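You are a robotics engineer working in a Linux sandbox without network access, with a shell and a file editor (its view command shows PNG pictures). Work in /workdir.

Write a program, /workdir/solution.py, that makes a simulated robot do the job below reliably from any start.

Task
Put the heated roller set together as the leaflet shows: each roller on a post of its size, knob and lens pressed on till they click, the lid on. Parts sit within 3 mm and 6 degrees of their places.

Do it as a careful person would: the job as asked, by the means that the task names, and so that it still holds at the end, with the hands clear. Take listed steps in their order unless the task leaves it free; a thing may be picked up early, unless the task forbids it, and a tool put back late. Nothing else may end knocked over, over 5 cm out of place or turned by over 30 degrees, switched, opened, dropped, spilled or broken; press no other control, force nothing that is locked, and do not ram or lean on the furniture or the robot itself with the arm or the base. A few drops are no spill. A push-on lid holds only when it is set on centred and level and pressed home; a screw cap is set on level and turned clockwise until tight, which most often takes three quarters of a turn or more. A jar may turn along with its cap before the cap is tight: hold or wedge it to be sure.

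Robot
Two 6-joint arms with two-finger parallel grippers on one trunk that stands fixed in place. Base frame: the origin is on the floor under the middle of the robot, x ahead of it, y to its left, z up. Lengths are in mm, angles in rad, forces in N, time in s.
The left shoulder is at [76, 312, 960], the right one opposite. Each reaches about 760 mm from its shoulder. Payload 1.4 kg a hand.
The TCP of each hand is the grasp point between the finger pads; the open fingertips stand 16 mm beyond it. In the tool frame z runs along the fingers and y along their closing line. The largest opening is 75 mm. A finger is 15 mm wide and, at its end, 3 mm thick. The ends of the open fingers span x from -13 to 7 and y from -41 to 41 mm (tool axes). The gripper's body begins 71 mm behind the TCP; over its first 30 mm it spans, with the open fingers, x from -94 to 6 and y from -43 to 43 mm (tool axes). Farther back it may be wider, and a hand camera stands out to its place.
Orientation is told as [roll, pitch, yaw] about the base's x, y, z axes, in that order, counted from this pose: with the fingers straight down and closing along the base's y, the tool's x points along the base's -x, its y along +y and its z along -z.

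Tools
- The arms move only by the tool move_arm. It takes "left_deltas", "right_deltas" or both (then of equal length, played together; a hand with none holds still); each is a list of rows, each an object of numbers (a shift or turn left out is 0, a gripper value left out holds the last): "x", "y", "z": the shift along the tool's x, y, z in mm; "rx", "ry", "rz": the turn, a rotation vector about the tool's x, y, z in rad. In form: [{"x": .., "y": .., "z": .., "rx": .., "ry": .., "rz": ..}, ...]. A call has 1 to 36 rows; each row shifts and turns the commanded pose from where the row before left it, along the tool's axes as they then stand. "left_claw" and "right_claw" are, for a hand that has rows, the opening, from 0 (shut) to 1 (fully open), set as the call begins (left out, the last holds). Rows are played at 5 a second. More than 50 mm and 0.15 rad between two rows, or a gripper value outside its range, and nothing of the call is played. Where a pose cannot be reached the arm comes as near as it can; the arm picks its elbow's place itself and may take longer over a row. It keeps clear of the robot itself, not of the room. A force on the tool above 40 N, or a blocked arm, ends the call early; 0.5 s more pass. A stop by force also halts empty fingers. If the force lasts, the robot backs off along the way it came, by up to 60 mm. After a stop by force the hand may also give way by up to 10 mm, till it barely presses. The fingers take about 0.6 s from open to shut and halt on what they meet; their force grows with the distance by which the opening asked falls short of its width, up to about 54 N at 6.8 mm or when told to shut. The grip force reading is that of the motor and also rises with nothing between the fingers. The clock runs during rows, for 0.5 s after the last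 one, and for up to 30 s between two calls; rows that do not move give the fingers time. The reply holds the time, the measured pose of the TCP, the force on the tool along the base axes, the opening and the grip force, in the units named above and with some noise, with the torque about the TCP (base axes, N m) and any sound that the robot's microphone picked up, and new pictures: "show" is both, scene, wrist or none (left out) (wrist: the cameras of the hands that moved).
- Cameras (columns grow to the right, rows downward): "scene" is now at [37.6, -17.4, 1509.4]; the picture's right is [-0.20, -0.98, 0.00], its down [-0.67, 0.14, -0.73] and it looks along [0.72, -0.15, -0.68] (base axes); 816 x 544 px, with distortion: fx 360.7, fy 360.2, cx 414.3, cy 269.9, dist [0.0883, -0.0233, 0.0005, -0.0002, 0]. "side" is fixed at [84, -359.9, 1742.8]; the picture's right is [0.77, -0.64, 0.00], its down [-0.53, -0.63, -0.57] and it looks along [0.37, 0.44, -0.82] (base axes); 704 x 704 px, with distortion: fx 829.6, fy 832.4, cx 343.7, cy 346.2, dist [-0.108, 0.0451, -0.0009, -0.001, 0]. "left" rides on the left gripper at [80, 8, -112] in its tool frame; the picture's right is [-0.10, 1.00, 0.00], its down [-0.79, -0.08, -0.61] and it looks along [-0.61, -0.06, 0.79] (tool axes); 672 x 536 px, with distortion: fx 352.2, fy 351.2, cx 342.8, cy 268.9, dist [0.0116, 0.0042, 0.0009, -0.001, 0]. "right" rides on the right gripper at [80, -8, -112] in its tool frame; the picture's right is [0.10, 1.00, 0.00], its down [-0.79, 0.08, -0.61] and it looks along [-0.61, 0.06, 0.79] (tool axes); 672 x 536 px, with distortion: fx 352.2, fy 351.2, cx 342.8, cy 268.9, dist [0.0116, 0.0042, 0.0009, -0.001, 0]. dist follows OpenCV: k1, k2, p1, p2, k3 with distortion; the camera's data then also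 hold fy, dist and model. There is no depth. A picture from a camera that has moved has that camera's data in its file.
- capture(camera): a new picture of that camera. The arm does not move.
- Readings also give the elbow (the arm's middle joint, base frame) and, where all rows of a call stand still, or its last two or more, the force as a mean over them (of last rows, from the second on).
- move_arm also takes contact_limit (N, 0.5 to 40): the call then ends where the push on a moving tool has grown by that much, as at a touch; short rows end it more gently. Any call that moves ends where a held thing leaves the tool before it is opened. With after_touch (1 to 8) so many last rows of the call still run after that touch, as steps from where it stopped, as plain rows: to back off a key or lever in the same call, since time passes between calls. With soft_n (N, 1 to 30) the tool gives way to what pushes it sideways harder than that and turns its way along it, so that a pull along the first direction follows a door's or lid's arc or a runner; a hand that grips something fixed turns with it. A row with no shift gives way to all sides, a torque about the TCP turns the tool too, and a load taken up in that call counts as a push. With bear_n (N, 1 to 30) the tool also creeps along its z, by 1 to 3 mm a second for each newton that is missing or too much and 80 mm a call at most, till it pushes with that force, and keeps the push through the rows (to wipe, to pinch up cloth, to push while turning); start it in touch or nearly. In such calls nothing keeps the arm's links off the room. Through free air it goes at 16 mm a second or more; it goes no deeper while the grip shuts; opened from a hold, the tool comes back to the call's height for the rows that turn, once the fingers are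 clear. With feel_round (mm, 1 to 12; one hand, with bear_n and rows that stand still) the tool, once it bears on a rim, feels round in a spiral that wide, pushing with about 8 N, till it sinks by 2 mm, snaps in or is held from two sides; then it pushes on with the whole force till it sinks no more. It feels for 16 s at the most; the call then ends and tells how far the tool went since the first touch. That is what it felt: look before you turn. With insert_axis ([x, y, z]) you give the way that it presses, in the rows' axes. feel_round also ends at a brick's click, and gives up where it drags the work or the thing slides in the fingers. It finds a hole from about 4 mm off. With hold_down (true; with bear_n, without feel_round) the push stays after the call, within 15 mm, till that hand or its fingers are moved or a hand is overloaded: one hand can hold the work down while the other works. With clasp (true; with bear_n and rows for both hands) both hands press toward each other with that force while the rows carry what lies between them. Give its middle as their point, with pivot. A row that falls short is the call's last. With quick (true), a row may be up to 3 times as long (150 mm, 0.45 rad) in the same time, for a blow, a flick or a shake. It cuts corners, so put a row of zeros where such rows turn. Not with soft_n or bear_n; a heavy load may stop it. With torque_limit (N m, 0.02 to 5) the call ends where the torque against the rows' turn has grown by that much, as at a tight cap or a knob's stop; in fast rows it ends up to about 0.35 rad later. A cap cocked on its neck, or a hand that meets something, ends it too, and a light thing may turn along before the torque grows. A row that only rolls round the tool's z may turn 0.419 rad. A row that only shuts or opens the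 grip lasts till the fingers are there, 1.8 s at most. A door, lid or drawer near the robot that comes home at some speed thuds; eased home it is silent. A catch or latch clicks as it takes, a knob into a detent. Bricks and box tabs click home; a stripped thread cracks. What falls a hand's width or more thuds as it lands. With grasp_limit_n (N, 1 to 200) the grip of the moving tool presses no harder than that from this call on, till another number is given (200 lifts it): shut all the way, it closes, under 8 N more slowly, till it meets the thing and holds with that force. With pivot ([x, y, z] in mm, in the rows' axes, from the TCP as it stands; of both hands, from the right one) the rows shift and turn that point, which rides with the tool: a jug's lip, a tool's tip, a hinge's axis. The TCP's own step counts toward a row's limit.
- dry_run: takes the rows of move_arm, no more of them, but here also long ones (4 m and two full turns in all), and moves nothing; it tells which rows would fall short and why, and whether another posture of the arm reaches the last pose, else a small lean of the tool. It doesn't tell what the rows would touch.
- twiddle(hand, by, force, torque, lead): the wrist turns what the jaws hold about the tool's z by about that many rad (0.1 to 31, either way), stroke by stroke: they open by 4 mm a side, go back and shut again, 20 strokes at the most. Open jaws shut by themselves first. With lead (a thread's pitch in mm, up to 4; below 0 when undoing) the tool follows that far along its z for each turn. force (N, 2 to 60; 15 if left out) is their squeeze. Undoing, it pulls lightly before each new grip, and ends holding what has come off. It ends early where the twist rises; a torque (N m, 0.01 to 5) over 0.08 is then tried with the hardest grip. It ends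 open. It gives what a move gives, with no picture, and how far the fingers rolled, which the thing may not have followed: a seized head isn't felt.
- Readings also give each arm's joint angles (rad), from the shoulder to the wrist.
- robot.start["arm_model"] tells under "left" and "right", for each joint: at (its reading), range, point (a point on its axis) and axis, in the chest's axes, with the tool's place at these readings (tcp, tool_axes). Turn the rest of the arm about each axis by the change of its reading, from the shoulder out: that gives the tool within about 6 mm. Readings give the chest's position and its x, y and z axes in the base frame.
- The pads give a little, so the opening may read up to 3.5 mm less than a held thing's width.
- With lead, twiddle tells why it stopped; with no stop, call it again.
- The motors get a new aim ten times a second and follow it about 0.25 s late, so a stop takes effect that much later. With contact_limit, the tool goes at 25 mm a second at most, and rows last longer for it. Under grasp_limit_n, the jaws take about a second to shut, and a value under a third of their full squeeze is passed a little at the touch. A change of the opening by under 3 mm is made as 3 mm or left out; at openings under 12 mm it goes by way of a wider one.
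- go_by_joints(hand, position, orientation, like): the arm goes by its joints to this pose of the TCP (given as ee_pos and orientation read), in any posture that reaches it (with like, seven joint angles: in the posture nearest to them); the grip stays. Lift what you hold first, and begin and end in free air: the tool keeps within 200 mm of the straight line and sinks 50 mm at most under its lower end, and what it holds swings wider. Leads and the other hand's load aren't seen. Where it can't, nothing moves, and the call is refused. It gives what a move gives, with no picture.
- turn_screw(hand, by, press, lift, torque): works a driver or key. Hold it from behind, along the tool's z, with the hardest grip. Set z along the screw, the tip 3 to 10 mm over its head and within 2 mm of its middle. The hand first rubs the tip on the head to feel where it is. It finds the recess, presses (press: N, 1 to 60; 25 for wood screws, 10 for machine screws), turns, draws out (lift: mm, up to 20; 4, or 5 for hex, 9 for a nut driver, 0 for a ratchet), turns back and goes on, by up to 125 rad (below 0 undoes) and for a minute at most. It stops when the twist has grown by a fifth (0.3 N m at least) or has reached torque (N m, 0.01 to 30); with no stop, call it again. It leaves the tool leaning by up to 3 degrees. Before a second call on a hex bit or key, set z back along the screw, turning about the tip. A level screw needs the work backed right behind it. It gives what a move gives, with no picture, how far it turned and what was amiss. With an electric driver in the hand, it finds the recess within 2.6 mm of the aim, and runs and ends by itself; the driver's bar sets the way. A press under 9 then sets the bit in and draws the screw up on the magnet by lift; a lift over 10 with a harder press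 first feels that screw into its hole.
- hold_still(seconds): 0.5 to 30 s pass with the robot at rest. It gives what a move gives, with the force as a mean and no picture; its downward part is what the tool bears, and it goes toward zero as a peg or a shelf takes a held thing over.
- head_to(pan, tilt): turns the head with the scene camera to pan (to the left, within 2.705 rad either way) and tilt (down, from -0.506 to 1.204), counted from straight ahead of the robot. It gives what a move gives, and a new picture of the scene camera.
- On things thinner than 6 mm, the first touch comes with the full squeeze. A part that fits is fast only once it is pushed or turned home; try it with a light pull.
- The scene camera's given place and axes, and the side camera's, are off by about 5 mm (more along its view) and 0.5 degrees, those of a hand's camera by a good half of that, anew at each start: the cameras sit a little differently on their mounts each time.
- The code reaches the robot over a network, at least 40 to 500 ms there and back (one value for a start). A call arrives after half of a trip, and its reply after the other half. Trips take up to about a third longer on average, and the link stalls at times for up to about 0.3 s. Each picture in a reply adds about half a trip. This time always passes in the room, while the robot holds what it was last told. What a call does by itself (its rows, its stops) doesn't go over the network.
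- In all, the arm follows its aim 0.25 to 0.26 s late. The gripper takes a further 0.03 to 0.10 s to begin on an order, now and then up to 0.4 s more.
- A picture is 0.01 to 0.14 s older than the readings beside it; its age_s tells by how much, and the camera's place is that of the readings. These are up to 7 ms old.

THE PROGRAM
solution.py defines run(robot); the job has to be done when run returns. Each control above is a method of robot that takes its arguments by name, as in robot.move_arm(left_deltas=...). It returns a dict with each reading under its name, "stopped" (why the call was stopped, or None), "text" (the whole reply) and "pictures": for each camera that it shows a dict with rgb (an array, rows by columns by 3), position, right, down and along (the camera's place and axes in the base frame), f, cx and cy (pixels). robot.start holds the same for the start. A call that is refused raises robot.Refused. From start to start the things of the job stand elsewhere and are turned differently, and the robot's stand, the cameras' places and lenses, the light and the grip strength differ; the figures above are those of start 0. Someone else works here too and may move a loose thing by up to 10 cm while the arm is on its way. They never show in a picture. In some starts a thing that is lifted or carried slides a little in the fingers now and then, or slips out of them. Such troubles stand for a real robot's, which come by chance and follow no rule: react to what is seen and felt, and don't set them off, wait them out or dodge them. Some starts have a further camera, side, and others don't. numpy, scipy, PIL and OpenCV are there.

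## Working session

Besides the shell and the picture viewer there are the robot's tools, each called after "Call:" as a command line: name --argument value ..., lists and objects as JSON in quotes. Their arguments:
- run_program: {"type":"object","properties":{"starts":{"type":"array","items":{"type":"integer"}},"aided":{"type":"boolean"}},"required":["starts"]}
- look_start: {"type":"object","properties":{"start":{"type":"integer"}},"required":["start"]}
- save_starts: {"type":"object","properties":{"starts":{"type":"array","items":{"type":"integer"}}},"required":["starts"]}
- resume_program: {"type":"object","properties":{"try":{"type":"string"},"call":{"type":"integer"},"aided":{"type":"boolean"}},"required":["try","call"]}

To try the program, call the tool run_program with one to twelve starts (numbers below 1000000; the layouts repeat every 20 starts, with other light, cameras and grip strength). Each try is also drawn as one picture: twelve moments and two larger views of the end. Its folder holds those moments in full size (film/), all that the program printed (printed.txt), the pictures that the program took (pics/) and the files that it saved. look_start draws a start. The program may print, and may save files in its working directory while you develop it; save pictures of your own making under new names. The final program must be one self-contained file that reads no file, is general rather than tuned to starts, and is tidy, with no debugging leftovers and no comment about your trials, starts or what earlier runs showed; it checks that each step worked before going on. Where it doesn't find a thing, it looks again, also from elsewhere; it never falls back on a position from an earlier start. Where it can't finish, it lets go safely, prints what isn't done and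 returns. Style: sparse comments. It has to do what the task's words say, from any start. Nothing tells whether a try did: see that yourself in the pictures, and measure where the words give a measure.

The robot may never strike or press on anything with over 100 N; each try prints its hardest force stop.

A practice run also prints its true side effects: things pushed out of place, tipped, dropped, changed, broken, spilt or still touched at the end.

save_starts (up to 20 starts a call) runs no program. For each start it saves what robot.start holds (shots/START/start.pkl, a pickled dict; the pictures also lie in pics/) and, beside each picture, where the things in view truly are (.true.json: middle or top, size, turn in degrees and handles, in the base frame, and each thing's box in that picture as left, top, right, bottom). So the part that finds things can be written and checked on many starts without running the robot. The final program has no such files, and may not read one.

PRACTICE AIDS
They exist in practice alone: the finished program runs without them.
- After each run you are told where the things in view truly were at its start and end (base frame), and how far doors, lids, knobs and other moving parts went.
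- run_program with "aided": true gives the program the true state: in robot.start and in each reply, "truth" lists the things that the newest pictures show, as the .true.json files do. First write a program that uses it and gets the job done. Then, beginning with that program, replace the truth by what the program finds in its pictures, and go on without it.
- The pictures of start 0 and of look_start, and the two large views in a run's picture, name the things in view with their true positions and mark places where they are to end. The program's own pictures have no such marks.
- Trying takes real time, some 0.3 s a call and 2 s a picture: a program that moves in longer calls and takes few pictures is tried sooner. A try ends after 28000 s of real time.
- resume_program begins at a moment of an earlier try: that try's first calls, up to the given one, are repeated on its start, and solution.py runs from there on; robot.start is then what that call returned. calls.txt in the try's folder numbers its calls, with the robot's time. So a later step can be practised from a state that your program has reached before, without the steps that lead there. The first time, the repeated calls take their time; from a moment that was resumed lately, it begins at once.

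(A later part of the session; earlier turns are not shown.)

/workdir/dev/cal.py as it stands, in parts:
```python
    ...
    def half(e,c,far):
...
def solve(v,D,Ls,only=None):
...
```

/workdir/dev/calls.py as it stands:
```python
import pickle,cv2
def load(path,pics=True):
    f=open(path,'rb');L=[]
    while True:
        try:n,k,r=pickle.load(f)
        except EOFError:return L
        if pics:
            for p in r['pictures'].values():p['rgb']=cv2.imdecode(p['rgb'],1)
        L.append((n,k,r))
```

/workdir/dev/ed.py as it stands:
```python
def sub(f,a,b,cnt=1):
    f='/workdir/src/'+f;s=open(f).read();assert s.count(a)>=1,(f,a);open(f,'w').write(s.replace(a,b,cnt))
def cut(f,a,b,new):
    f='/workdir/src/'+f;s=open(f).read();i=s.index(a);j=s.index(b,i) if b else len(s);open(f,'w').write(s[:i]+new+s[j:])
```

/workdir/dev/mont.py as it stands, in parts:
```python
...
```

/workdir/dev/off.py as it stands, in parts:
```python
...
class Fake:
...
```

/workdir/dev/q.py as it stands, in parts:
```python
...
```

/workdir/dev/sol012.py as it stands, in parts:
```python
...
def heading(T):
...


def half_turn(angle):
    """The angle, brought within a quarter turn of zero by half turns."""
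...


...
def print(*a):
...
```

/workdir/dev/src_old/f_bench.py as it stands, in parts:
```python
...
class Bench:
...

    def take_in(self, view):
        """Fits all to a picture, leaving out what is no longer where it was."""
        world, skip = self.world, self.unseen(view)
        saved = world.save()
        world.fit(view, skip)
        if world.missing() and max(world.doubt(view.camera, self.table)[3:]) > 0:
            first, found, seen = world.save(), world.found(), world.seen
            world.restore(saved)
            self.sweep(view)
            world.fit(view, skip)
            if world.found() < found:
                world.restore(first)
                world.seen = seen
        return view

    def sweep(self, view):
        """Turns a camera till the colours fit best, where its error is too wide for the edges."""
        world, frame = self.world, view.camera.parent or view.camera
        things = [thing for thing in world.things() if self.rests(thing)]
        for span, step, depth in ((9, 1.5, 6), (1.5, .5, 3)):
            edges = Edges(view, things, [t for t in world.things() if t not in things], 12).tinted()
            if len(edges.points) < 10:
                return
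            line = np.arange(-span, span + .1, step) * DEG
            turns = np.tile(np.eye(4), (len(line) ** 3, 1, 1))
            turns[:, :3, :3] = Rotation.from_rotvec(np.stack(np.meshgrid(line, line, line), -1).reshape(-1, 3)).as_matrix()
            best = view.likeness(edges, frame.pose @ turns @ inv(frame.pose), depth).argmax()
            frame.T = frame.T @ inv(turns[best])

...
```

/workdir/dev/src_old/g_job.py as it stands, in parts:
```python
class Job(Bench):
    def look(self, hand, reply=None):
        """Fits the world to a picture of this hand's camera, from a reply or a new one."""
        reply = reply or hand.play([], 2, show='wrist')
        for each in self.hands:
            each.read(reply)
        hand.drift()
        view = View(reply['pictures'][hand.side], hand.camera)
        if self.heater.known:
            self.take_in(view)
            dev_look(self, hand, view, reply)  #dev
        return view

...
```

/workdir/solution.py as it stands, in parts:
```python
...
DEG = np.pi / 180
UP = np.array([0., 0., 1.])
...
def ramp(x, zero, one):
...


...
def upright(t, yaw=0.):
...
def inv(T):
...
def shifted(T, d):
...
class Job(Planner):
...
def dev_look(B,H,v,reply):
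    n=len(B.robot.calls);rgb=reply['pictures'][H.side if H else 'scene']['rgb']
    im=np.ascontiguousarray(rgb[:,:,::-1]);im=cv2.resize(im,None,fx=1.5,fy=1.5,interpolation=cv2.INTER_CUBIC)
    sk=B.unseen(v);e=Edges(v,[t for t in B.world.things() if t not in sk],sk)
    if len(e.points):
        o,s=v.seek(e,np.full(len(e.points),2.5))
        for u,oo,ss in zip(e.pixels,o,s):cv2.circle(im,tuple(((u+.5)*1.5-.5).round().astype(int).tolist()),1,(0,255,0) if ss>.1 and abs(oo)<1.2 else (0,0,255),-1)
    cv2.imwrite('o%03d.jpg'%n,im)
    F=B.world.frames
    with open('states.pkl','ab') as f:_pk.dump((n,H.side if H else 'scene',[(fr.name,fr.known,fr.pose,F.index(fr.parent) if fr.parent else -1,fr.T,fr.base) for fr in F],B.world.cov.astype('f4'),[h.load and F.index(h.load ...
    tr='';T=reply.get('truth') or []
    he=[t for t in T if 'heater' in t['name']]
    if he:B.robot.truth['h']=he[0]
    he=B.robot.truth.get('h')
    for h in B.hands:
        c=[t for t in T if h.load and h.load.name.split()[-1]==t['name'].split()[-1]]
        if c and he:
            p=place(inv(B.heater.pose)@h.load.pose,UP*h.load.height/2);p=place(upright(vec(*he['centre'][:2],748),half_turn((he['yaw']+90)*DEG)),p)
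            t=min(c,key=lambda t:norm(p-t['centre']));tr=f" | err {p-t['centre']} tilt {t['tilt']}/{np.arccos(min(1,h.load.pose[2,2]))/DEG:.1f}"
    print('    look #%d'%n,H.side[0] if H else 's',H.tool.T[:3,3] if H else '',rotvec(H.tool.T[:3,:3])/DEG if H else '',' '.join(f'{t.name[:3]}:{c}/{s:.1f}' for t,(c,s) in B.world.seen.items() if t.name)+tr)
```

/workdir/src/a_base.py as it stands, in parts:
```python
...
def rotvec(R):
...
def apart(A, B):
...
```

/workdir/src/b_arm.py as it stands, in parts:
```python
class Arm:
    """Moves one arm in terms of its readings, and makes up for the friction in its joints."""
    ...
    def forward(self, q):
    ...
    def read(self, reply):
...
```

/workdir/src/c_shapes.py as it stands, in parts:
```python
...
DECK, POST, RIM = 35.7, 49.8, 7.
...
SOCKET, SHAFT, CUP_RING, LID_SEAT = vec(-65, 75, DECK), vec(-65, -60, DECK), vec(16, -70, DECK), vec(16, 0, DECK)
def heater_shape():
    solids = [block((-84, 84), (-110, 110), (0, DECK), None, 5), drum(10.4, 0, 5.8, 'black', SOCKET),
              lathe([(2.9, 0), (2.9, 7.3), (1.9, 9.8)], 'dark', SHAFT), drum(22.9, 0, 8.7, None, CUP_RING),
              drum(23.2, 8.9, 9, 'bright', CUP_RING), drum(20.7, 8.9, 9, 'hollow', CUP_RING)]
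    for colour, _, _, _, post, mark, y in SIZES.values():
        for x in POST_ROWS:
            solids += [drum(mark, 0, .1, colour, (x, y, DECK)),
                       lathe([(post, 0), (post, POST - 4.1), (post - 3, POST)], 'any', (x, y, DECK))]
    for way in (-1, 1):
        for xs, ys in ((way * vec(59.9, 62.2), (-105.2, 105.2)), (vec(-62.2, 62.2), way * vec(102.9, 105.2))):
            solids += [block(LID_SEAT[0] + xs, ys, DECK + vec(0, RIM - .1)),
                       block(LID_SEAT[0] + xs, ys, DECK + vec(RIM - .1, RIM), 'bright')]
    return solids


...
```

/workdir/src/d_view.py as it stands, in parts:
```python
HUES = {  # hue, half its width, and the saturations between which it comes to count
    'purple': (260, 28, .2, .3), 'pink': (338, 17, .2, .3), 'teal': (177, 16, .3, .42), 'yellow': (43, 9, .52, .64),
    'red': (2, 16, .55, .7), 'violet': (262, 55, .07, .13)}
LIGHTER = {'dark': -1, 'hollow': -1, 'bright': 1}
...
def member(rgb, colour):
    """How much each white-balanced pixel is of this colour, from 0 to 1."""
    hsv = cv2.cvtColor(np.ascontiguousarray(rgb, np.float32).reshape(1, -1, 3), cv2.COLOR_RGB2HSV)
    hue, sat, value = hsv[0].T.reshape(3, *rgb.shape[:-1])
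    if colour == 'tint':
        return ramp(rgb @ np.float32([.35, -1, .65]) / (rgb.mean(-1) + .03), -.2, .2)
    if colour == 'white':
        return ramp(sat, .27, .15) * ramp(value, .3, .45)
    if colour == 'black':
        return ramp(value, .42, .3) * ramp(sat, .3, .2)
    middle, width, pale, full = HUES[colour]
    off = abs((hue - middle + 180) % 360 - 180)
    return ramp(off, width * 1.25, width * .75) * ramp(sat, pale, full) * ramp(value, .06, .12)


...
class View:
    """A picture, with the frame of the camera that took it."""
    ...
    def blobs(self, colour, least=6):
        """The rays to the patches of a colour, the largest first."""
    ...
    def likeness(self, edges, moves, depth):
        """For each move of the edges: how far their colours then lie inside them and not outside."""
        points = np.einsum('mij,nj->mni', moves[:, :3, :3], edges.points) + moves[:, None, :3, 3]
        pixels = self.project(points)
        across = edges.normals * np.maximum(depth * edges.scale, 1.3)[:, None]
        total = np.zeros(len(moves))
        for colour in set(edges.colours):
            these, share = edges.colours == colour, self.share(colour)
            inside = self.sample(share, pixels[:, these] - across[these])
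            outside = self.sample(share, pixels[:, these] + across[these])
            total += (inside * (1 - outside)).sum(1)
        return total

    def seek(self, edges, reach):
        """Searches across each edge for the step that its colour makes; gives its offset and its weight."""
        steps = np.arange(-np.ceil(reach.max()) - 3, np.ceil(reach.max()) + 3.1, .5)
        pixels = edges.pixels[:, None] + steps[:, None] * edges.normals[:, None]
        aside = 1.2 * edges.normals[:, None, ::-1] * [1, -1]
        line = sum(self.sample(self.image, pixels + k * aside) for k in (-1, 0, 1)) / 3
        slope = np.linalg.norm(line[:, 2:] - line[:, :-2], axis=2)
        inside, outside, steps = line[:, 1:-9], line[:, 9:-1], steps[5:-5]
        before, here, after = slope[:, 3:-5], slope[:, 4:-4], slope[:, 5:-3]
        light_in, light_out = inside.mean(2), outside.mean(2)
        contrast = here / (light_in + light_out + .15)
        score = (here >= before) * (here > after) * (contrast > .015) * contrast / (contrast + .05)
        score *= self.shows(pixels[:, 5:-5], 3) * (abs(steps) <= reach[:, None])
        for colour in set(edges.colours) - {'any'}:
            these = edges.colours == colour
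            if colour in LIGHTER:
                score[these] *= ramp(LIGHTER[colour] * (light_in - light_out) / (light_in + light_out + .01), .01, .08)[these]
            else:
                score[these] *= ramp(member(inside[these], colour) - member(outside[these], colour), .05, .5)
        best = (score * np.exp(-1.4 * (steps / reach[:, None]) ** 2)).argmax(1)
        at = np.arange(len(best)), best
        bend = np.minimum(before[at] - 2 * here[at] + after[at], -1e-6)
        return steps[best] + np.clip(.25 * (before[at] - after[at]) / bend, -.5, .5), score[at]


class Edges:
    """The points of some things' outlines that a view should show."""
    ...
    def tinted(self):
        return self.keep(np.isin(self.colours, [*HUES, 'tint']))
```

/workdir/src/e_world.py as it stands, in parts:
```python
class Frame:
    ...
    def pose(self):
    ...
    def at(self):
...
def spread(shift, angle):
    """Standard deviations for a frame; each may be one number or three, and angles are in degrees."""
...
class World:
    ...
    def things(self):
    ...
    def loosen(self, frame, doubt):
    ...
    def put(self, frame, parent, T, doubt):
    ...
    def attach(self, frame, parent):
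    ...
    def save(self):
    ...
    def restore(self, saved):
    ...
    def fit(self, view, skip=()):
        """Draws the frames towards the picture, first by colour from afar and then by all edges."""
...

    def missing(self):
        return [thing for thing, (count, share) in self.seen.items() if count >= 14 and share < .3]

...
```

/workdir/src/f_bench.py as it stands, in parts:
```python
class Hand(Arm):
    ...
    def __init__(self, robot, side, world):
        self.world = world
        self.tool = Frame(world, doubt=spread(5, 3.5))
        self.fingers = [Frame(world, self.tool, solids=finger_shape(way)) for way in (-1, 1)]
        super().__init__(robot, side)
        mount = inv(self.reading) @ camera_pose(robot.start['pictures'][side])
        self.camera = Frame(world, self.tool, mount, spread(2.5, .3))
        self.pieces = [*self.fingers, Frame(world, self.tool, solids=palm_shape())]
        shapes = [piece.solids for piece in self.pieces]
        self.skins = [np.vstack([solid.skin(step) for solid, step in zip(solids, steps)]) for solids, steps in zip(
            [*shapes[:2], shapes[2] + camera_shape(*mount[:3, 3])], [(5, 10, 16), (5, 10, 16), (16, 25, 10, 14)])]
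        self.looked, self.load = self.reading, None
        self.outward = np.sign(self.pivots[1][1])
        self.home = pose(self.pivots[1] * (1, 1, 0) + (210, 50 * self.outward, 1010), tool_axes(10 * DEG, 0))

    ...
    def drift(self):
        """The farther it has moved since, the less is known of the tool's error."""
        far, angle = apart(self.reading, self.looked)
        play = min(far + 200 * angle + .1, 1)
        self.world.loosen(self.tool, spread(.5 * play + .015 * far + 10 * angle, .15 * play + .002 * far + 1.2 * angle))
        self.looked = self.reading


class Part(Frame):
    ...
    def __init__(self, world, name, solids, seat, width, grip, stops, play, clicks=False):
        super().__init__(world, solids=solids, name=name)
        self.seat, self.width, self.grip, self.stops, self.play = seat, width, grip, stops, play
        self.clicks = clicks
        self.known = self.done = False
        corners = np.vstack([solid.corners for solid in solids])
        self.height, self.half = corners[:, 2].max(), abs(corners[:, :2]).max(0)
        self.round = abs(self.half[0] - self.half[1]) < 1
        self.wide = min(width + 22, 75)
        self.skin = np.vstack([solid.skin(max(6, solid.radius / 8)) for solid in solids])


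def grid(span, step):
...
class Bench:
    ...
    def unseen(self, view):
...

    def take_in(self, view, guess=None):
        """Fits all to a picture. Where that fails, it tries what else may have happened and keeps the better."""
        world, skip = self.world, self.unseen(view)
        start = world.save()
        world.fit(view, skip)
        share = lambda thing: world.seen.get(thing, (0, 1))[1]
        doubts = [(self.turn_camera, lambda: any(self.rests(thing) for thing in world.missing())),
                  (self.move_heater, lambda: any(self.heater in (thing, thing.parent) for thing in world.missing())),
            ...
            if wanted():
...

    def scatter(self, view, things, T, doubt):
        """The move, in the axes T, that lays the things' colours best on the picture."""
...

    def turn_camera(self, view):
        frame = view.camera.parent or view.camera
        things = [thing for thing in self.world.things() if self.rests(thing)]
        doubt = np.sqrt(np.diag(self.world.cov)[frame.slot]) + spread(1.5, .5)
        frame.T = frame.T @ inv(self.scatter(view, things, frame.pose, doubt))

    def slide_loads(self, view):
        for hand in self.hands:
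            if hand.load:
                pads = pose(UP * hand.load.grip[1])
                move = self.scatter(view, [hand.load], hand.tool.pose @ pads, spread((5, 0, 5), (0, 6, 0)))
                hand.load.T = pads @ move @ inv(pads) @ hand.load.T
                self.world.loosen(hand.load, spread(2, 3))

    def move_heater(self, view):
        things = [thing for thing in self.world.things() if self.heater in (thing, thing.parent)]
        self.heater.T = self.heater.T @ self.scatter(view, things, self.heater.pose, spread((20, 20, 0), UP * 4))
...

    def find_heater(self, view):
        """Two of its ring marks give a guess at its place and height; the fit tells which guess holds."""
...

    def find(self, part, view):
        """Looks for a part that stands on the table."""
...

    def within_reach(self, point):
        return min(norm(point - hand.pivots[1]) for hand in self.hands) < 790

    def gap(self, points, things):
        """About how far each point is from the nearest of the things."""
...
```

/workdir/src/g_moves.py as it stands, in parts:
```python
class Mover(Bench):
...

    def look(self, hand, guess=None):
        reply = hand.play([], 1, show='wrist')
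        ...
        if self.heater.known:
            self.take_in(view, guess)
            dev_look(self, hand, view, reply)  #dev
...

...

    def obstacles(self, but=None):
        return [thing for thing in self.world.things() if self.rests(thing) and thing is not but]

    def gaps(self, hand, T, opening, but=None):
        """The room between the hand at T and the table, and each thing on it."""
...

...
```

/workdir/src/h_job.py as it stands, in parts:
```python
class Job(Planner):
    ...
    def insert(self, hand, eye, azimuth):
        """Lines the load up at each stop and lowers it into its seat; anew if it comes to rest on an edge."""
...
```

View /workdir/v/a.jpg

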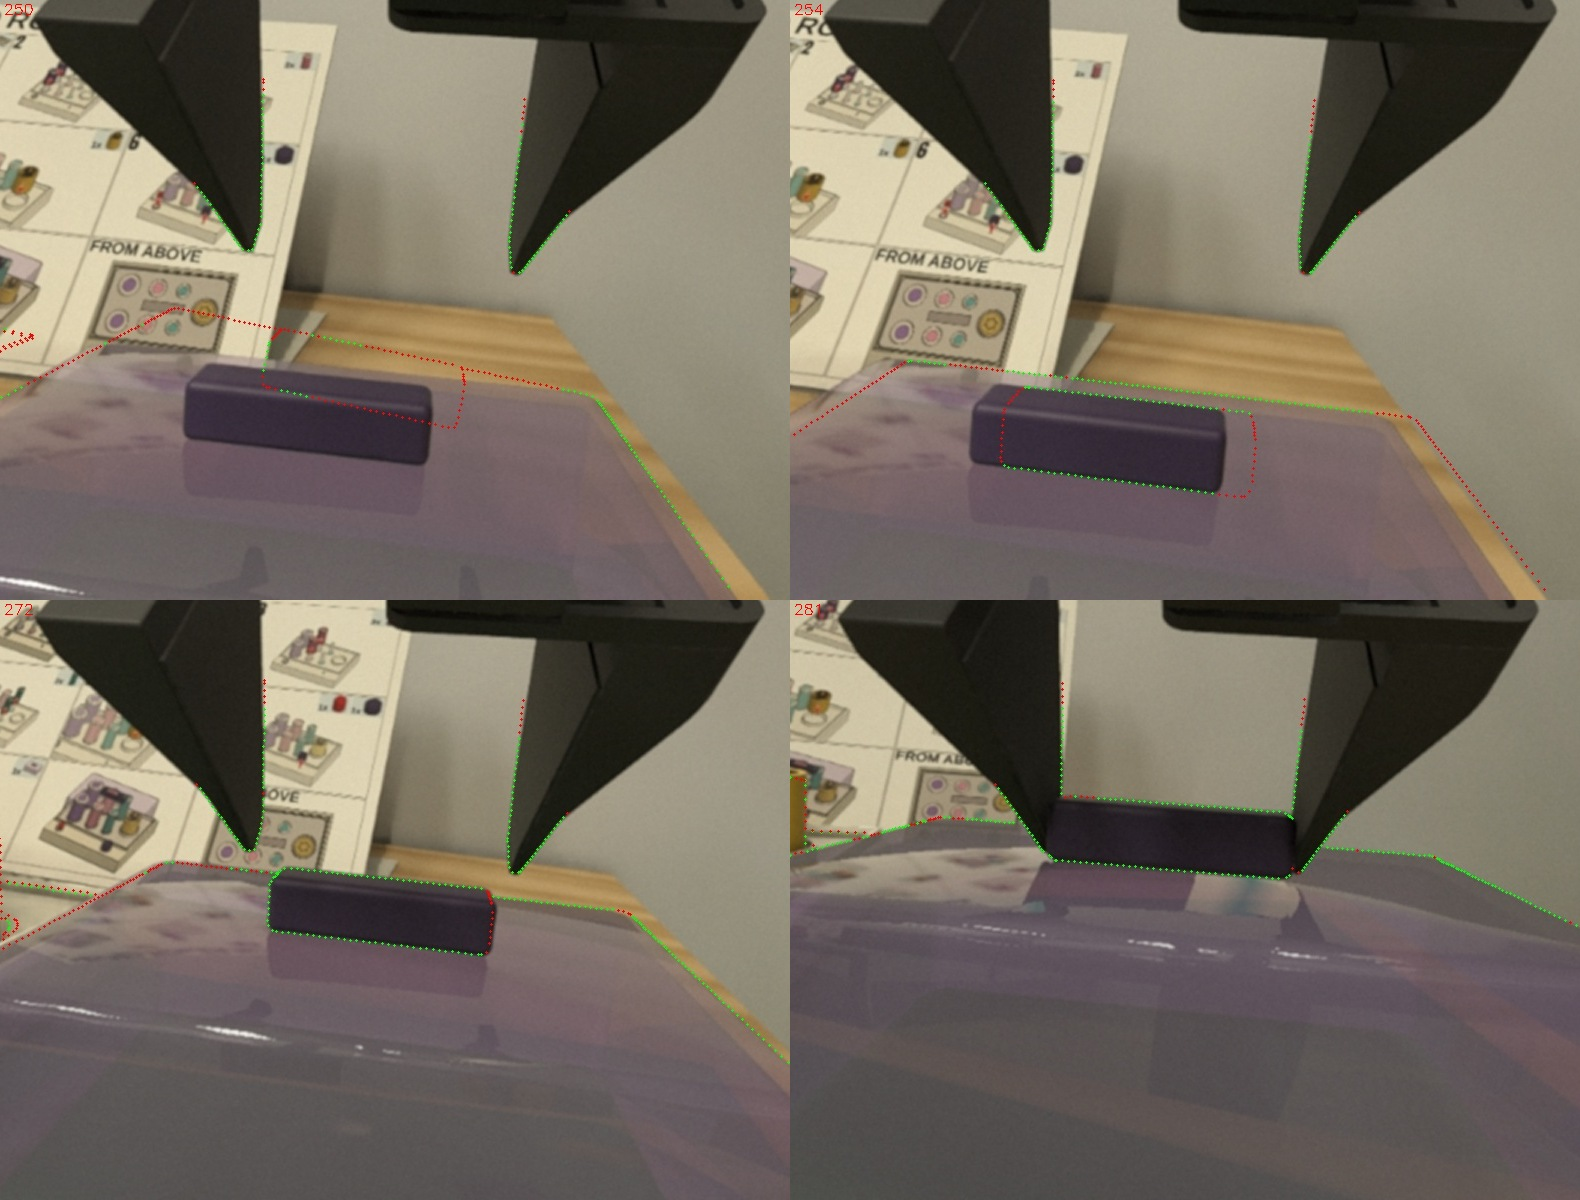

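```bash
cd /workdir; cat > dev/joff.py <<'E'
import sys,pickle,numpy as np
sys.path.insert(0,'/workdir/dev')
from calls import load
np.set_printoptions(precision=1,suppress=True,linewidth=200)
G={};exec(open('/workdir/src/a_base.py').read()+open('/workdir/src/b_arm.py').read(),G);globals().update(G)
tot=[]
for d in sys.argv[1:]:
    L=load(d+'/calls.pkl',False);S=[];f=open(d+'/states.pkl','rb')
    while True:
        try:S.append(pickle.load(f))
        except EOFError:break
    class R:start=L[0][2]
    for side,k in(('left',0),('right',5)):
        A=Arm(R,side);rows=[]
        for n,s,F,cov,loads in S:
            if s!=side:continue
            A.read(L[n][2]);T=F[k][4];J=A.forward(A.q)[1];Rt=A.reading[:3,:3].T
            Jb=np.vstack([Rt@J[:3],Rt@J[3:]]);e=np.r_[T[:3,3],rotvec(T[:3,:3])]
            rows.append((Jb,e,A.reading,J,n))
        W=np.r_[1,1,1,150,150,150]
        X=[];Y=[];raw=[]
        for a,b in zip(rows,rows[1:]):
            if apart(a[2],b[2])[0]>100:X.append((b[0]-a[0])*W[:,None]);Y.append((b[1]-a[1])*W)
        if len(X)<4:continue
        X=np.vstack(X);Y=np.concatenate(Y)
        th=np.linalg.solve(X.T@X+np.eye(6)*(2/.03)**2,X.T@Y)
        sd=lambda v:np.sqrt((v.reshape(-1,6)**2).mean(0))/W*np.r_[1,1,1,57,57,57]
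        print(d[5:],side[0],len(Y)//6,'raw',sd(Y),'res',sd(Y-X@th),'th',th*57.3)
E
python3 dev/joff.py runs/013_start{8,9,11,12,14,16,19} runs/012_start{2,4}
```

```text
013_start8 l 52 raw [1.7 4.5 2.1 2.  0.5 0.6] res [2.  3.8 1.8 0.7 0.2 0.2] th [-0.  -0.8  1.6 -3.1  0.1  0. ]
013_start8 r 45 raw [5.6 6.6 3.3 1.7 0.4 0.9] res [2.5 5.9 1.9 0.8 0.3 0.3] th [-1.   1.2 -0.8  1.8 -0.1 -0. ]
013_start9 l 50 raw [5.3 6.  4.1 1.  2.2 0.6] res [4.9 6.1 2.1 0.5 0.3 0.4] th [ 1.8  0.9 -0.7  0.8  3.3  0. ]
013_start9 r 45 raw [4.2 4.3 3.1 0.5 0.5 0.2] res [2.2 2.3 2.6 0.7 0.3 0.2] th [-0.5 -0.1  0.1  0.9  0.9  0. ]
013_start11 l 20 raw [6.5 7.1 5.4 1.  0.5 1.1] res [4.4 4.9 3.9 0.9 0.3 1. ] th [ 2.2  0.7  0.9 -1.6  1.8  0. ]
013_start11 r 7 raw [ 9.4  7.6 16.6  1.6  0.9  3.5] res [ 8.2  7.6 14.6  1.6  0.9  3.3] th [ 0.4 -0.   2.7 -1.3 -0.8 -0. ]
013_start12 l 19 raw [4.8 8.7 3.8 0.6 0.5 0.9] res [3.2 8.4 3.2 0.4 0.5 0.7] th [-0.3  2.6 -3.3  1.8  0.   0. ]
013_start12 r 7 raw [7.7 2.6 6.4 0.5 0.3 0.4] res [5.8 3.7 3.7 0.5 0.4 0.3] th [-0.8  0.2 -2.   2.8 -0.  -0. ]
013_start14 l 24 raw [2.  4.4 1.8 0.2 0.2 0.3] res [1.8 4.1 1.4 0.3 0.3 0.2] th [ 0.6  0.5 -0.6  0.1  0.3 -0. ]
013_start14 r 5 raw [3.8 3.4 3.5 0.4 0.3 0.7] res [3.9 2.9 2.6 0.6 0.3 0.6] th [-0.3 -0.7  0.9 -2.   0.1 -0. ]
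013_start16 l 15 raw [2.3 4.5 2.3 0.6 0.5 0.4] res [1.9 2.1 1.9 0.4 0.4 0.4] th [ 1.6  0.4  0.2 -1.4  1.2 -0. ]
013_start16 r 12 raw [2.8 2.8 3.9 0.3 0.2 0.6] res [1.5 2.5 1.8 0.5 0.2 0.4] th [-0.4 -1.2  1.7 -2.7  0.5 -0. ]
013_start19 l 18 raw [1.7 5.  2.  0.3 0.2 0.4] res [1.3 4.9 1.9 0.3 0.2 0.4] th [ 0.2  0.6 -0.6  0.3  0.9 -0. ]
013_start19 r 5 raw [4.1 5.4 3.2 1.  0.9 1.1] res [2.6 5.  1.7 0.7 0.4 0.7] th [-0.7 -1.8  1.8 -1.3 -1.2 -0. ]
012_start2 l 34 raw [10.8 12.7 13.4  1.   0.9  1.2] res [11.  11.7 12.8  1.   0.7  0.9] th [-1.   0.5 -1.7  3.9 -1.  -0. ]
012_start2 r 24 raw [ 8.8 10.3  5.1  0.6  1.1  1. ] res [6.4 7.3 5.7 1.3 1.2 1.1] th [ 1.2 -0.4 -0.1  2.3  0.4 -0. ]
012_start4 l 19 raw [34.7  3.7 37.6  0.3  0.4  0.3] res [34.2  2.8 38.   0.3  0.3  0.3] th [ 0.6  0.4 -1.6  1.   0.6  0. ]
012_start4 r 9 raw [4.8 9.1 2.  1.4 0.9 1.2] res [2.3 5.4 2.  0.7 0.5 0.5] th [-1.5  1.3 -0.9  3.3 -0.6  0. ]
```

```bash
cd /workdir; for k in "large" "medium" "small" "pin" "lens" "knob" "lid"; do echo "$k: $(cat runs/013_*/log.txt | awk -v k="$k" '/^plan /{f=($2==k && $0 ~ /False/)} f && /^    down/{gsub(/[][]/," ");printf "(%.0f,%.0f,%.1f|%.0f) ",$2,$3,$4,sqrt($5*$5+$6*$6)}')"; done; cat dev/off.py | head -40
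```

```text
large: (-1,-0,-1.3|0) (40,-6,46.5|9) (-2,-0,-1.5|1) (-3,-1,-1.4|0) (-1,-1,-1.3|0) (-1,-0,-1.2|1) (-2,2,-1.2|0) (-2,-0,-0.4|0) (-1,2,-0.8|0) (-2,-1,-0.4|0) (-2,1,-0.3|1) (-2,2,0.0|0) (2,-3,-1.5|1) (-2,0,-1.2|0) (-3,2,-0.6|1) (-2,1,-0.2|0) (-2,2,-0.2|0) (-2,1,-2.1|0) (-1,1,-0.3|1) (-2,-1,-2.1|0) (-3,-1,-0.8|1) (-2,-1,-0.2|0) (-0,-2,-1.3|0) (-1,2,-1.9|1) 
medium: (-2,-1,-2.4|0) (-2,-0,-1.4|1) (-2,-0,-1.1|0) (-2,-1,-0.6|1) (-3,-1,-1.1|0) (-2,-1,-1.7|0) (-1,-1,-1.0|1) (-2,-2,-0.3|0) (-2,1,-1.7|0) (-2,1,-0.7|1) (-1,-0,-1.7|1) (-2,-1,-0.1|0) (22,-1,11.3|5) (-2,-1,-1.5|1) (-3,1,0.4|1) (-1,-1,-0.4|0) (-3,-0,-2.1|1) (-1,-1,-0.6|0) (-2,-1,-0.2|0) (-2,1,-0.6|0) (-1,0,-1.2|1) (-0,0,-1.3|0) (-2,-1,-0.0|0) 
small: (-2,-2,-2.4|0) (-2,0,-1.6|1) (-2,-2,-1.3|0) (-2,-1,-1.2|1) (-1,-1,-1.2|0) (-2,-0,-0.3|1) (-1,-1,-1.0|0) (-3,-0,-2.0|1) (-2,1,-2.0|1) (-2,2,0.2|0) (-2,-0,-0.7|1) (-1,2,-0.1|1) (8,-1,27.2|3) (-1,2,-0.1|0) (-1,-2,-0.7|0) (-2,-1,-2.1|1) (-1,-2,-1.2|0) (-2,-2,-0.2|0) (-1,1,-0.6|0) (-1,1,-0.1|0) (0,-1,-1.2|0) (-2,1,-0.8|0) 
pin: (0,-2,0.6|1) (-3,-1,-4.3|1) (-1,-0,-1.4|0) (-3,-1,-2.0|1) (-1,1,-1.3|1) (-3,1,-2.2|1) (-2,1,-0.8|1) (7,-1,7.2|2) (-1,-0,-1.7|0) (-2,-1,-4.1|1) (-1,-0,-0.7|0) 
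lens: (1,0,-1.0|0) (0,-2,-1.8|0) (2,-1,0.2|0) (1,-0,0.9|0) (2,-0,1.9|0) (0,-1,-0.4|0) (0,-0,1.8|0) (1,-0,-0.5|0) 
knob: (0,2,-0.8|0) (-1,2,0.1|0) (2,3,4.9|1) (-1,1,0.9|0) (2,2,3.5|1) (-3,0,-0.6|1) (3,3,3.8|1) (1,2,2.2|1) 
lid: (-2,-1,-2.0|0) (0,0,-0.4|0) (5,0,2.7|1) (4,-1,3.1|1) (1,-0,-0.5|0) 
import sys,os,pickle,glob,time
sys.path.insert(0,'/workdir/dev')
from mont import mont
from calls import load
for f in sorted(glob.glob('/workdir/src/[a-y]_*.py')):exec(compile(open(f).read(),f,'exec'))
np.set_printoptions(precision=1,suppress=True,linewidth=200)
class Fake:
    def __init__(s,start):s.start=start
def draw(B,v,rgb,S=2,rot=False):
    im=cv2.resize(rgb[:,:,::-1],None,fx=S,fy=S,interpolation=cv2.INTER_CUBIC)
    sk=B.unseen(v);e=Edges(v,[t for t in B.world.things() if t not in sk],sk)
    if len(e.points):
        o,s=v.seek(e,np.full(len(e.points),2.5))
        for u,oo,ss in zip(e.pixels,o,s):cv2.circle(im,tuple(((u+.5)*S-.5).round().astype(int).tolist()),1,(0,255,0) if ss>.1 and abs(oo)<1.2 else (0,0,255),-1)
    return im
def seen(B):return ' '.join(f'{t.name[:3]}{t.name[-1:]}:{c}/{s:.1f}' for t,(c,s) in B.world.seen.items())
```

```bash
cd /workdir; cp solution.py dev/sol013.py; cp -r src dev/src013; cat > /tmp/e1.py <<'E'
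import sys;sys.path.insert(0,'/workdir/dev')
from ed import *
sub('c_shapes.py',"(1.9, 9.8)], 'dark', SHAFT)","(1.9, 9.8)], 'any', SHAFT)")
sub('d_view.py',"""    if colour == 'white':""","""    if colour == 'dark':
        return ramp(np.log(value + .02), -.4, -1.5)
    if colour == 'white':""")
sub('d_view.py',"total += (inside * (1 - outside)).sum(1)","total += np.maximum(inside - outside, 0).sum(1)")
cut('d_view.py',"        for colour in set(edges.colours) - {'any'}:","        best = (score","""        lighter = (light_in - light_out) / (light_in + light_out + .01)
        for colour in set(edges.colours) - {'any'}:
            these = edges.colours == colour
            if colour in LIGHTER:
                fits = ramp(LIGHTER[colour] * lighter[these], .01, .08)
            else:
                fits = ramp(member(inside[these], colour) - member(outside[these], colour), .05, .5)
            if colour == 'violet':  # in shade it is all but black
                fits = np.maximum(fits, ramp(-lighter[these], .05, .2) * ramp(light_in[these], .35, .25))
            score[these] *= fits
""")
sub('d_view.py',"[*HUES, 'tint']","[*HUES, 'tint', 'dark']")
cut('e_world.py',"    def missing(self):","","""    def tally(self, things):
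        \"\"\"How many edges of these things the last picture should show, and the share of them that it did.\"\"\"
        count, share = np.reshape([self.seen.get(thing, (0, 0)) for thing in things], (-1, 2)).T
        return count.sum(), count @ share / max(count.sum(), 1)

    def missing(self):
        return [thing for thing, (count, share) in self.seen.items() if count >= 14 and share < .3]


""")
cut('f_bench.py',"    def take_in(","    def scatter(","""    def take_in(self, view):
        \"\"\"Fits all to a picture. If it fits poorly, the camera or the heater may lie farther off than thought.\"\"\"
        world, skip = self.world, self.unseen(view)
        start = world.save()
        world.fit(view, skip)
        found = lambda: np.prod(world.tally(world.things()))
        for change, group, least, poor, good in ((self.turn_camera, self.obstacles(), 14, .7, .45),
                                                 (self.move_heater, self.assembly(), 70, .3, .6)):
            count, share = world.tally(group)
            if count >= least and share < poor:
                first, before, seen = world.save(), found(), world.seen
                world.restore(start)
                change(view)
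                changed = world.save()
                world.fit(view, skip)
                if found() > before + 7 + .06 * count and world.tally(group)[1] > good:
                    print('     took', change.__name__, round(before), round(found()))  #dev
                    start = changed
                else:
                    world.restore(first)
                    world.seen = seen
        gone, seen = world.missing(), world.seen
        if gone:
            world.restore(start)
            world.fit(view, skip + gone)
            world.seen = {**seen, **world.seen}

""")
cut('f_bench.py',"    def turn_camera(","    def find_heater(","""    def turn_camera(self, view):
        tool = view.camera.parent
        doubt = np.sqrt(np.diag(self.world.cov)[tool.slot]) + spread(1.5, .5)
        tool.T = tool.T @ inv(self.scatter(view, self.obstacles(), tool.pose, doubt))

    def move_heater(self, view):
        self.heater.T = self.heater.T @ self.scatter(view, self.assembly(), self.heater.pose, spread((40, 40, 0), UP * 4))
        self.world.loosen(self.heater, spread((5, 5, 0), UP * 3))

    def obstacles(self, but=None):
        return [thing for thing in self.world.things() if thing.parent in (self.table, self.heater) and thing is not but]

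    def assembly(self):
        return [thing for thing in self.obstacles() if self.heater in (thing, thing.parent)]

""")
cut('f_bench.py',"    def find(self, part, view):","    def within_reach(","""    def guesses(self, part, view):
        \"\"\"Places on the table or the heater where a part may stand, with how well its colour fits there.\"\"\"
        eye, others = view.camera.at, self.obstacles(part)
        depth = max(2.5, part.half[0] / 10)
        rays = view.blobs(part.solids[0].colour) if part.round else view.blobs('violet', 200)
        for ray, (ground, level) in itertools.product(rays, ((self.table, 0), (self.heater, DECK))):
            foot = eye + ray * (ground.at[2] + level + part.height / 2 - eye[2]) / ray[2] - UP * part.height / 2
            if ray[2] > -.1 or not self.within_reach(foot):
                continue
            shifts = grid(part.height * .7 + 6, depth * 1.2)
            if level:
                shifts = shifts[self.gap(foot + shifts - UP * 6, [self.heater]) < 0]
            shifts = shifts[self.gap(foot + shifts + UP * (8 + level), others if not level else others) > part.half[0] - 4]
            moves = np.tile(np.eye(4), (len(shifts), 1, 1))
            moves[:, :3, 3] = shifts
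            for yaw in ([0] if part.round else np.arange(-90, 90, 7.5) * DEG) if len(moves) else ():
                part.parent, part.T = None, upright(foot, yaw)
                edges = Edges(view, [part], spacing=5 if part.round else 10).tinted()
                if len(edges.points) > 5:
                    score = view.likeness(edges, moves, depth) / max(len(edges.points), .6 * edges.whole[0])
                    yield score.max(), ground, inv(ground.pose) @ shifted(part.T, shifts[score.argmax()])

    def find(self, part, view):
        \"\"\"Looks for a part in its seat, and wherever else it may stand.\"\"\"
        world, best = self.world, (.6, None, self.world.seen)
        saved, others = world.save(), [thing for thing in world.things() if thing is not part]
        tries = [(self.heater, pose(part.seat), spread(1, 1.5))] if part.offered else []
        for score, ground, T in sorted(self.guesses(part, view), key=lambda guess: -guess[0])[:4]:
            if score > .2:
                tries.append((ground, T, spread((5, 5, .5), 0 if part.round else UP * 6)))
        for ground, T, doubt in tries:
            world.restore(saved)
            world.put(part, ground, T, doubt)
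            world.fit(view, others)
            count, share = world.tally([part])
            share *= min(1, count / (.5 * len(Edges(view, [part]).tinted().points) + 1))
            if count >= 10 and share > best[0]:
                best = share, world.save(), {**best[2], **world.seen}
            if best[0] > .8:
                break
        world.restore(best[1] or saved)
        world.seen = best[2]
        return best[1] is not None

""")
sub('f_bench.py',"self.gap(foot + shifts + UP * (8 + level), others if not level else others)","self.gap(foot + shifts + UP * (8 + part.half[0] * bool(level)), others)")
sub('f_bench.py',"self.known = self.done = False","self.known = self.offered = self.clicked = self.doubted = False")
sub('f_bench.py',"""        self.looked = self.reading

""","""        if self.load:
            self.world.loosen(self.load, spread(UP * min(far / 40, 3), 0))
        self.looked = self.reading

""")
sub('f_bench.py',"is known of the tool's error.","is known of the tool's error, and its load may have slid down.")
cut('g_moves.py',"    def obstacles(","    def gaps(","")
sub('g_moves.py',"def look(self, hand, guess=None):","def look(self, hand):")
sub('g_moves.py',"self.take_in(view, guess)","self.take_in(view)")
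E
python3 /tmp/e1.py
cat > dev/h.py <<'E'
"""Offline harness: rebuilds the state at a logged look with the current sources."""
exec(open('/workdir/dev/off.py').read())
def dev_look(*a):pass
class Run:
    def __init__(s,name):
        s.name=name;s.L=load(f'/workdir/runs/{name}/calls.pkl',False);s.S=[];f=open(f'/workdir/runs/{name}/states.pkl','rb')
        while True:
            try:s.S.append(pickle.load(f))
            except EOFError:break
        s.B=Job(Fake(s.L[0][2]))
    def set(s,k):
        n,side,F,cov,loads=s.S[k];B=s.B;W=B.world.frames
        for fr,(nm,known,P,par,T,base) in zip(W,F):fr.known,fr.parent,fr.T=known,W[par] if par>=0 else None,T
        B.world.cov=cov.astype(float)
        for h,l in zip(B.hands,loads):h.read(s.L[n][2]);h.looked=h.reading;h.load=W[l] if l else None
        return B
    def view(s,k):
        n,side=s.S[k][:2];h=getattr(s.B,side);p=dict(s.L[n][2]['pictures'][side]);p['rgb']=cv2.imdecode(p['rgb'],1);s.rgb=p['rgb']
        return h,View(p,h.camera)
    def prior(s,k):
        B=s.set(k-1);n,side,F,cov,loads=s.S[k];W=B.world.frames
        for fr,(nm,known,P,par,T,base) in zip(W,F):
            if nm and (fr.known!=known or (W.index(fr.parent) if fr.parent else -1)!=par):
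                if not known:fr.known=False
                elif par in(0,5) and fr.known:B.world.attach(fr,W[par]);B.world.loosen(fr,spread(.3,.5))
                else:B.world.put(fr,W[par] if par>=0 else None,T,spread(2,1))
        far=apart(getattr(B,side).reading,pose(s.L[n][2][side+'_ee_pos']))[0]
        for h,l in zip(B.hands,loads):h.load=W[l] if l else None;h.read(s.L[n][2]);h.drift()
        return far
    def index(s,n):return [x[0] for x in s.S].index(n)
E
cat > dev/t1.py <<'E'
exec(open('/workdir/dev/h.py').read())
for a in sys.argv[1:]:
    name,ns=a.split(':');R=Run(name);B=R.B
    for k in range(0,len(R.S),5):R.view(k)
    for n in ns.split(','):
        k=R.index(int(n));far=R.prior(k);h,v=R.view(k);T0=h.tool.T;t=time.time();B.take_in(v)
        print(name,n,'far',round(far),T0[:3,3],'->',h.tool.T[:3,3],rotvec(h.tool.T[:3,:3])/DEG,' '.join(f'{t.name[:3]}:{c}/{s:.1f}' for t,(c,s) in B.world.seen.items() if t.name),round(time.time()-t,1))
E
python3 dev/t1.py 013_start11:250,254,272,274 013_start16:150,163,208,210,237,241,250 013_start8:224,226
```

```text
     took turn_camera 167 256
013_start11 250 far 443 [19.1 -3.8 -4.1] -> [ 15.5 -19.9  -8.8] [-0.9 -4.3  6. ] lid:275/0.6 0.9
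     took turn_camera 230 329
013_start11 254 far 151 [ 15.5  -4.2 -11.1] -> [  9.9 -18.4  -9.8] [ 0.6 -0.6  6.4] lid:269/0.9 0.9
013_start11 272 far 38 [  6.2 -12.8  -7. ] -> [  5.7 -13.4  -5.7] [-1.3 -0.9  6.1] sma:17/0.4 pin:17/0.0 lid:253/0.1 1.2
013_start11 274 far 10 [  7.4 -11.1  -5.3] -> [ 5.3 -9.2 -4.6] [-0.8 -0.6  6.2] sma:10/0.0 pin:19/0.0 lid:260/0.7 1.0
013_start16 150 far 363 [ 8.7  1.1 -6.6] -> [10.6 -5.7 -5.4] [ 0.  -1.8  3.1] sma:19/0.5 pin:13/0.4 len:38/0.6 kno:51/0.9 lid:116/0.6 1.0
     took move_heater 187 208
013_start16 163 far 25 [ 7.7 -0.1 -5.6] -> [ 8.1 -0.2 -3.9] [ 1.3 -0.7  2.7] sma:2/1.0 sma:14/0.8 pin:3/0.7 len:38/0.9 lid:102/0.9 1.1
013_start16 208 far 389 [ 8.4 -0.5 -3.8] -> [  5.5  -3.4 -10.9] [ 1.4 -0.8  2.3] lar:9/0.3 med:17/0.4 med:24/0.6 sma:18/0.3 sma:49/0.5 pin:31/0.6 kno:60/0.9 lid:217/0.7 1.9
013_start16 210 far 26 [  5.5  -3.5 -11.1] -> [  5.7  -3.9 -10.9] [ 1.4 -0.7  2.1] lar:3/0.7 med:10/0.4 med:18/0.9 sma:6/0.2 sma:29/0.7 pin:29/0.8 kno:64/0.7 lid:149/0.7 0.4
013_start16 237 far 20 [ 4.8 -2.1 -8.7] -> [ 4.7 -1.9 -9.2] [ 1.2 -1.1  1.7] lar:1/1.0 med:6/0.5 med:16/0.8 sma:2/0.0 sma:29/0.7 pin:29/0.7 kno:49/0.6 lid:97/0.9 0.3
013_start16 241 far 16 [ 5.8 -2.1 -5.9] -> [ 5.5  0.6 -6. ] [ 1.1 -0.8  1.6] hea:21/0.8 lar:2/0.0 lar:30/0.9 med:34/0.9 sma:12/1.0 sma:34/0.6 pin:44/0.2 len:13/0.8 kno:49/0.5 1.2
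013_start16 250 far 19 [ 5.  1. -6.] -> [ 7.2  0.4 -4.8] [ 1.1 -0.7  1.6] hea:20/0.8 lar:22/0.0 lar:30/0.9 med:40/0.3 med:57/0.7 sma:6/1.0 sma:70/0.4 pin:32/0.2 len:13/0.8 kno:63/0.9 1.8
013_start8 224 far 250 [10.2 -0.5 10.2] -> [14.8 -8.3 11.2] [0.2 2.2 1.9] hea:20/0.9 lar:7/0.0 lar:41/0.7 med:41/0.9 sma:11/1.0 sma:57/0.5 pin:42/0.3 len:13/0.8 kno:46/0.8 lid:46/0.3 1.5Traceback (most recent call last):
  File "/workdir/dev/t1.py", line 6, in <module>
    k=R.index(int(n));far=R.prior(k);h,v=R.view(k);T0=h.tool.T;t=time.time();B.take_in(v)
  File "<string>", line 30, in index
ValueError: 226 is not in list
```

```bash
cd /workdir; cat > dev/t2.py <<'E'
exec(open('/workdir/dev/h.py').read())
TR={'lid':(661,-110),'knob':(553,-140),'lens':(563,-200),'pin cup':(503,-197)}
for name in sys.argv[1:]:
    R=Run(name);B=R.B;out=[]
    for k in range(len(R.S)):
        R.set(k);lid=B.parts[-1]
        if lid.parent is B.table:
            T=inv(B.heater.pose)@lid.pose;d=B.world.doubt(lid,B.heater)
            out.append(f"{R.S[k][0]}{R.S[k][1][0]} {T[:3,3]-(23,-270,0)} {half_turn(heading(T))/DEG:.1f} s{d[:2]} H{B.heater.at-(638,160,748)}")
    print(name);print('\n'.join(out[::max(1,len(out)//7)]+out[-1:]))
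E
python3 dev/t2.py 013_start11 013_start16 013_start12
```

```text
013_start11
6r [ 0.9 -0.9 -0.2] 0.3 s[1.  0.5] H[  4.1 -17.4  -4.5]
42l [-0.  -1.7 -0.2] 0.2 s[0.6 0.3] H[  4.4 -16.4  -2.1]
80l [ 0.9 -1.2 -0.2] 0.5 s[0.7 0.3] H[  2.5 -16.2  -1.5]
116l [-0.8 -0.5 -0.1] 0.2 s[0.9 0.5] H[  2.7 -16.7  -2.2]
152l [ 0.1 -0.3 -0. ] 0.3 s[0.4 0.3] H[  1.4 -15.6  -2. ]
194l [-0.9 -0.9 -0.1] 0.1 s[0.8 0.5] H[  1.2 -14.9  -3.1]
235l [ 0.4 -1.3 -0.1] 0.2 s[0.6 0.3] H[  0.4 -14.3  -1.1]
276r [-10.5  20.5   0.4] 6.3 s[2.2 1.1] H[ 5.2 -4.   1.2]
295l [-132.3   37.4    0.2] -16.9 s[1.1 0.8] H[ 4.5 -4.2  0.9]
013_start16
6r [ 1.3 -0.8 -0.1] 0.2 s[1.  0.5] H[ 1.1 -8.8 -3.1]
38l [ 0.4 -1.5 -0.1] 0.3 s[0.6 0.3] H[ 1.4 -8.  -3.4]
73l [ 0.8 -1.  -0. ] 0.5 s[0.8 0.3] H[ 0.1 -7.9 -1. ]
107l [-0.6 -0.6 -0. ] 0.3 s[0.9 0.5] H[ 0.7 -8.5 -0.6]
137l [-1.4 -1.  -0. ] 0.1 s[0.7 0.4] H[ 0.4 -7.7 -0.6]
177l [ 0.3 -1.  -0. ] 0.3 s[0.6 0.4] H[-0.3 -7.3  0. ]
216r [-0.3 -1.5 -0.1] -0.1 s[0.4 0.3] H[-1.6 -6.5  0.1]
239r [-0.1 -1.6 -0.1] -0.2 s[0.3 0.2] H[-1.9 -5.8 -0.5]
250r [ 1.1 -0.1 -0.1] -0.1 s[1.1 0.3] H[-2.8 -7.2  0.5]
013_start12
6r [ 1.5 -0.8 -0.1] 0.3 s[1.  0.5] H[ 0.4 -5.7  3.2]
46l [ 0.5 -1.4 -0.1] 0.4 s[0.9 0.6] H[ 2.3 -5.9  2.8]
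85l [ 0.3 -1.  -0.1] 0.5 s[0.9 0.4] H[ 1.7 -6.2  5.6]
117l [-0.6 -0.6 -0.1] 0.3 s[0.6 0.3] H[ 1.4 -6.   4.2]
159r [ 0.4 -0.6 -0.1] 0.4 s[0.5 0.3] H[ 0.4 -5.6 -1.2]
204l [ 0.3 -0.8 -0. ] 0.3 s[0.6 0.5] H[ 0.6 -5.4 -2.4]
247l [ 0.  -0.  -0.1] 0.3 s[0.8 0.3] H[ 1.1 -6.1 -2.9]
289l [-135.3   31.     0. ] -21.8 s[1.5 1. ] H[ 1.  -5.8 -2.3]
```

```bash
cd /workdir; grep -n ' r \[' runs/013_start11/log.txt | head -14 | cut -c1-200; python3 dev/q.py 013_start11 right 247 252 lid; python3 dev/q.py 013_start11 right 271 272 lid
```

```text
1:    look #6 r [19.3  3.2 -4.3] [ 0.  -0.   8.9] hea:116/0.7 lar:45/0.9 lar:43/0.8 med:45/0.9 med:47/0.9 sma:49/0.9 sma:48/0.9 pin:44/1.0 len:12/1.0 kno:23/0.9 lid:144/1.0
110:    look #155 r [21.6 -8.5 -9.1] [-0.8 -0.7  8.1] med:1/1.0 sma:24/0.1 pin:16/0.4 len:36/0.6 kno:49/0.8 lid:118/0.9
111:    look #157 r [21.2 -9.2 -8.3] [-0.8 -0.6  7.9] sma:19/0.1 pin:12/0.3 len:40/0.6 kno:54/0.8 lid:98/0.9
115:    look #162 r [20.6 -9.3 -8.1] [-0.9 -0.6  7.9] sma:15/0.3 pin:12/0.2 len:20/0.6 kno:57/0.8 lid:95/0.8
116:    look #164 r [18.9 -5.2 -5.5] [-0.5 -0.2  7.7] len:20/0.6 lid:102/0.7 | err [-0.7 -0.2  1.5] tilt 1/0.7
118:    look #170 r [19.5 -3.5 -3. ] [-0.3 -0.1  7.5] hea:19/0.9 sma:11/0.8 len:37/0.7 lid:101/0.7
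174:    look #250 r [ 33.4  -0.8 -37.5] [ 2.3 -2.   1.1] pin:1/0.0 lid:236/0.3
177:    look #252 r [ 15.5  -4.2 -11.1] [-0.7 -0.8  7.6] hea:18/0.7 lar:23/0.7 lar:35/0.9 med:30/0.9 med:35/1.0 sma:19/0.6 sma:46/0.7 pin:19/0.7 len:10/1.0 kno:20/0.8
179:    look #254 r [  8.8 -12.5  -8.5] [-1.3 -0.3  6. ] lid:272/0.5
180:    look #256 r [  7.3 -13.   -6.7] [-1.3 -0.5  5.9] lid:261/0.4
182:    look #259 r [  7.1 -12.8  -6.5] [-1.5 -0.6  5.8] lid:263/0.4
188:    look #270 r [  6.2 -12.8  -7. ] [-1.5 -0.6  6. ] lid:289/0.3
191:    look #272 r [  7.4 -11.1  -5.3] [-1.1 -0.6  6.1] sma:18/0.0 pin:17/0.0 lid:278/0.7
193:    look #274 r [ 5.2 -8.5 -3.9] [-0.8 -0.4  5.9] sma:8/0.2 pin:19/0.7 lid:261/0.7
247 553.4 0 P [ 307.4 -355.9 1019.1] [0 0 0 0 0 0] 35.4 [ 0.2 -0.2 -0.2]   [([661.0, -110.0, 793.0], 0, [748.0, 838.0])]
248 571.2 0   [ 307.3 -355.8 1019.3] [ 0 -2  0  0  0  0] 35.4 [-0.1 -0.2  0.4]   [([661.0, -110.0, 793.0], 0, [748.0, 838.0])]
249 576.8 23   [ 660.2 -121.6  890.5] [ 541 1052 -797 -841  317  464] 75.0 [-4.8 -2.1 -0.3]   [([661.0, -110.0, 793.0], 0, [748.0, 838.0])]
250 577.6 1 P [ 660.2 -121.6  890.6] [0 2 0 0 2 0] 75.0 [-5.1 -2.2 -0.3]   [([661.0, -110.0, 793.0], 0, [748.0, 838.0])]
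251 583.0 11   [ 526.  -155.5  945. ] [ -66  -71 -278  883 -333 -188] 75.0 [-5.5 -1.1 -1.7]   [([661.0, -110.0, 793.0], 0, [748.0, 838.0])]
252 583.8 1 P [ 525.8 -155.1  945. ] [ 0  0  2  0 -4 -4] 75.0 [-4.  -0.7 -1. ]   [([661.0, -110.0, 793.0], 0, [748.0, 838.0])]
271 645.9 5   [626.3 -82.2 866.9] [ 57 -29  70 -37 -21 -24] 74.3 [ 4.5  2.3 -0.7]   [([643.0, -87.0, 793.0], 0, [748.0, 838.0])]
272 646.7 1 P [626.3 -82.1 867. ] [ 0 -2  0  0 -2 -2] 74.3 [ 5.   2.3 -0.3]   [([643.0, -87.0, 793.0], 0, [748.0, 838.0])]
```

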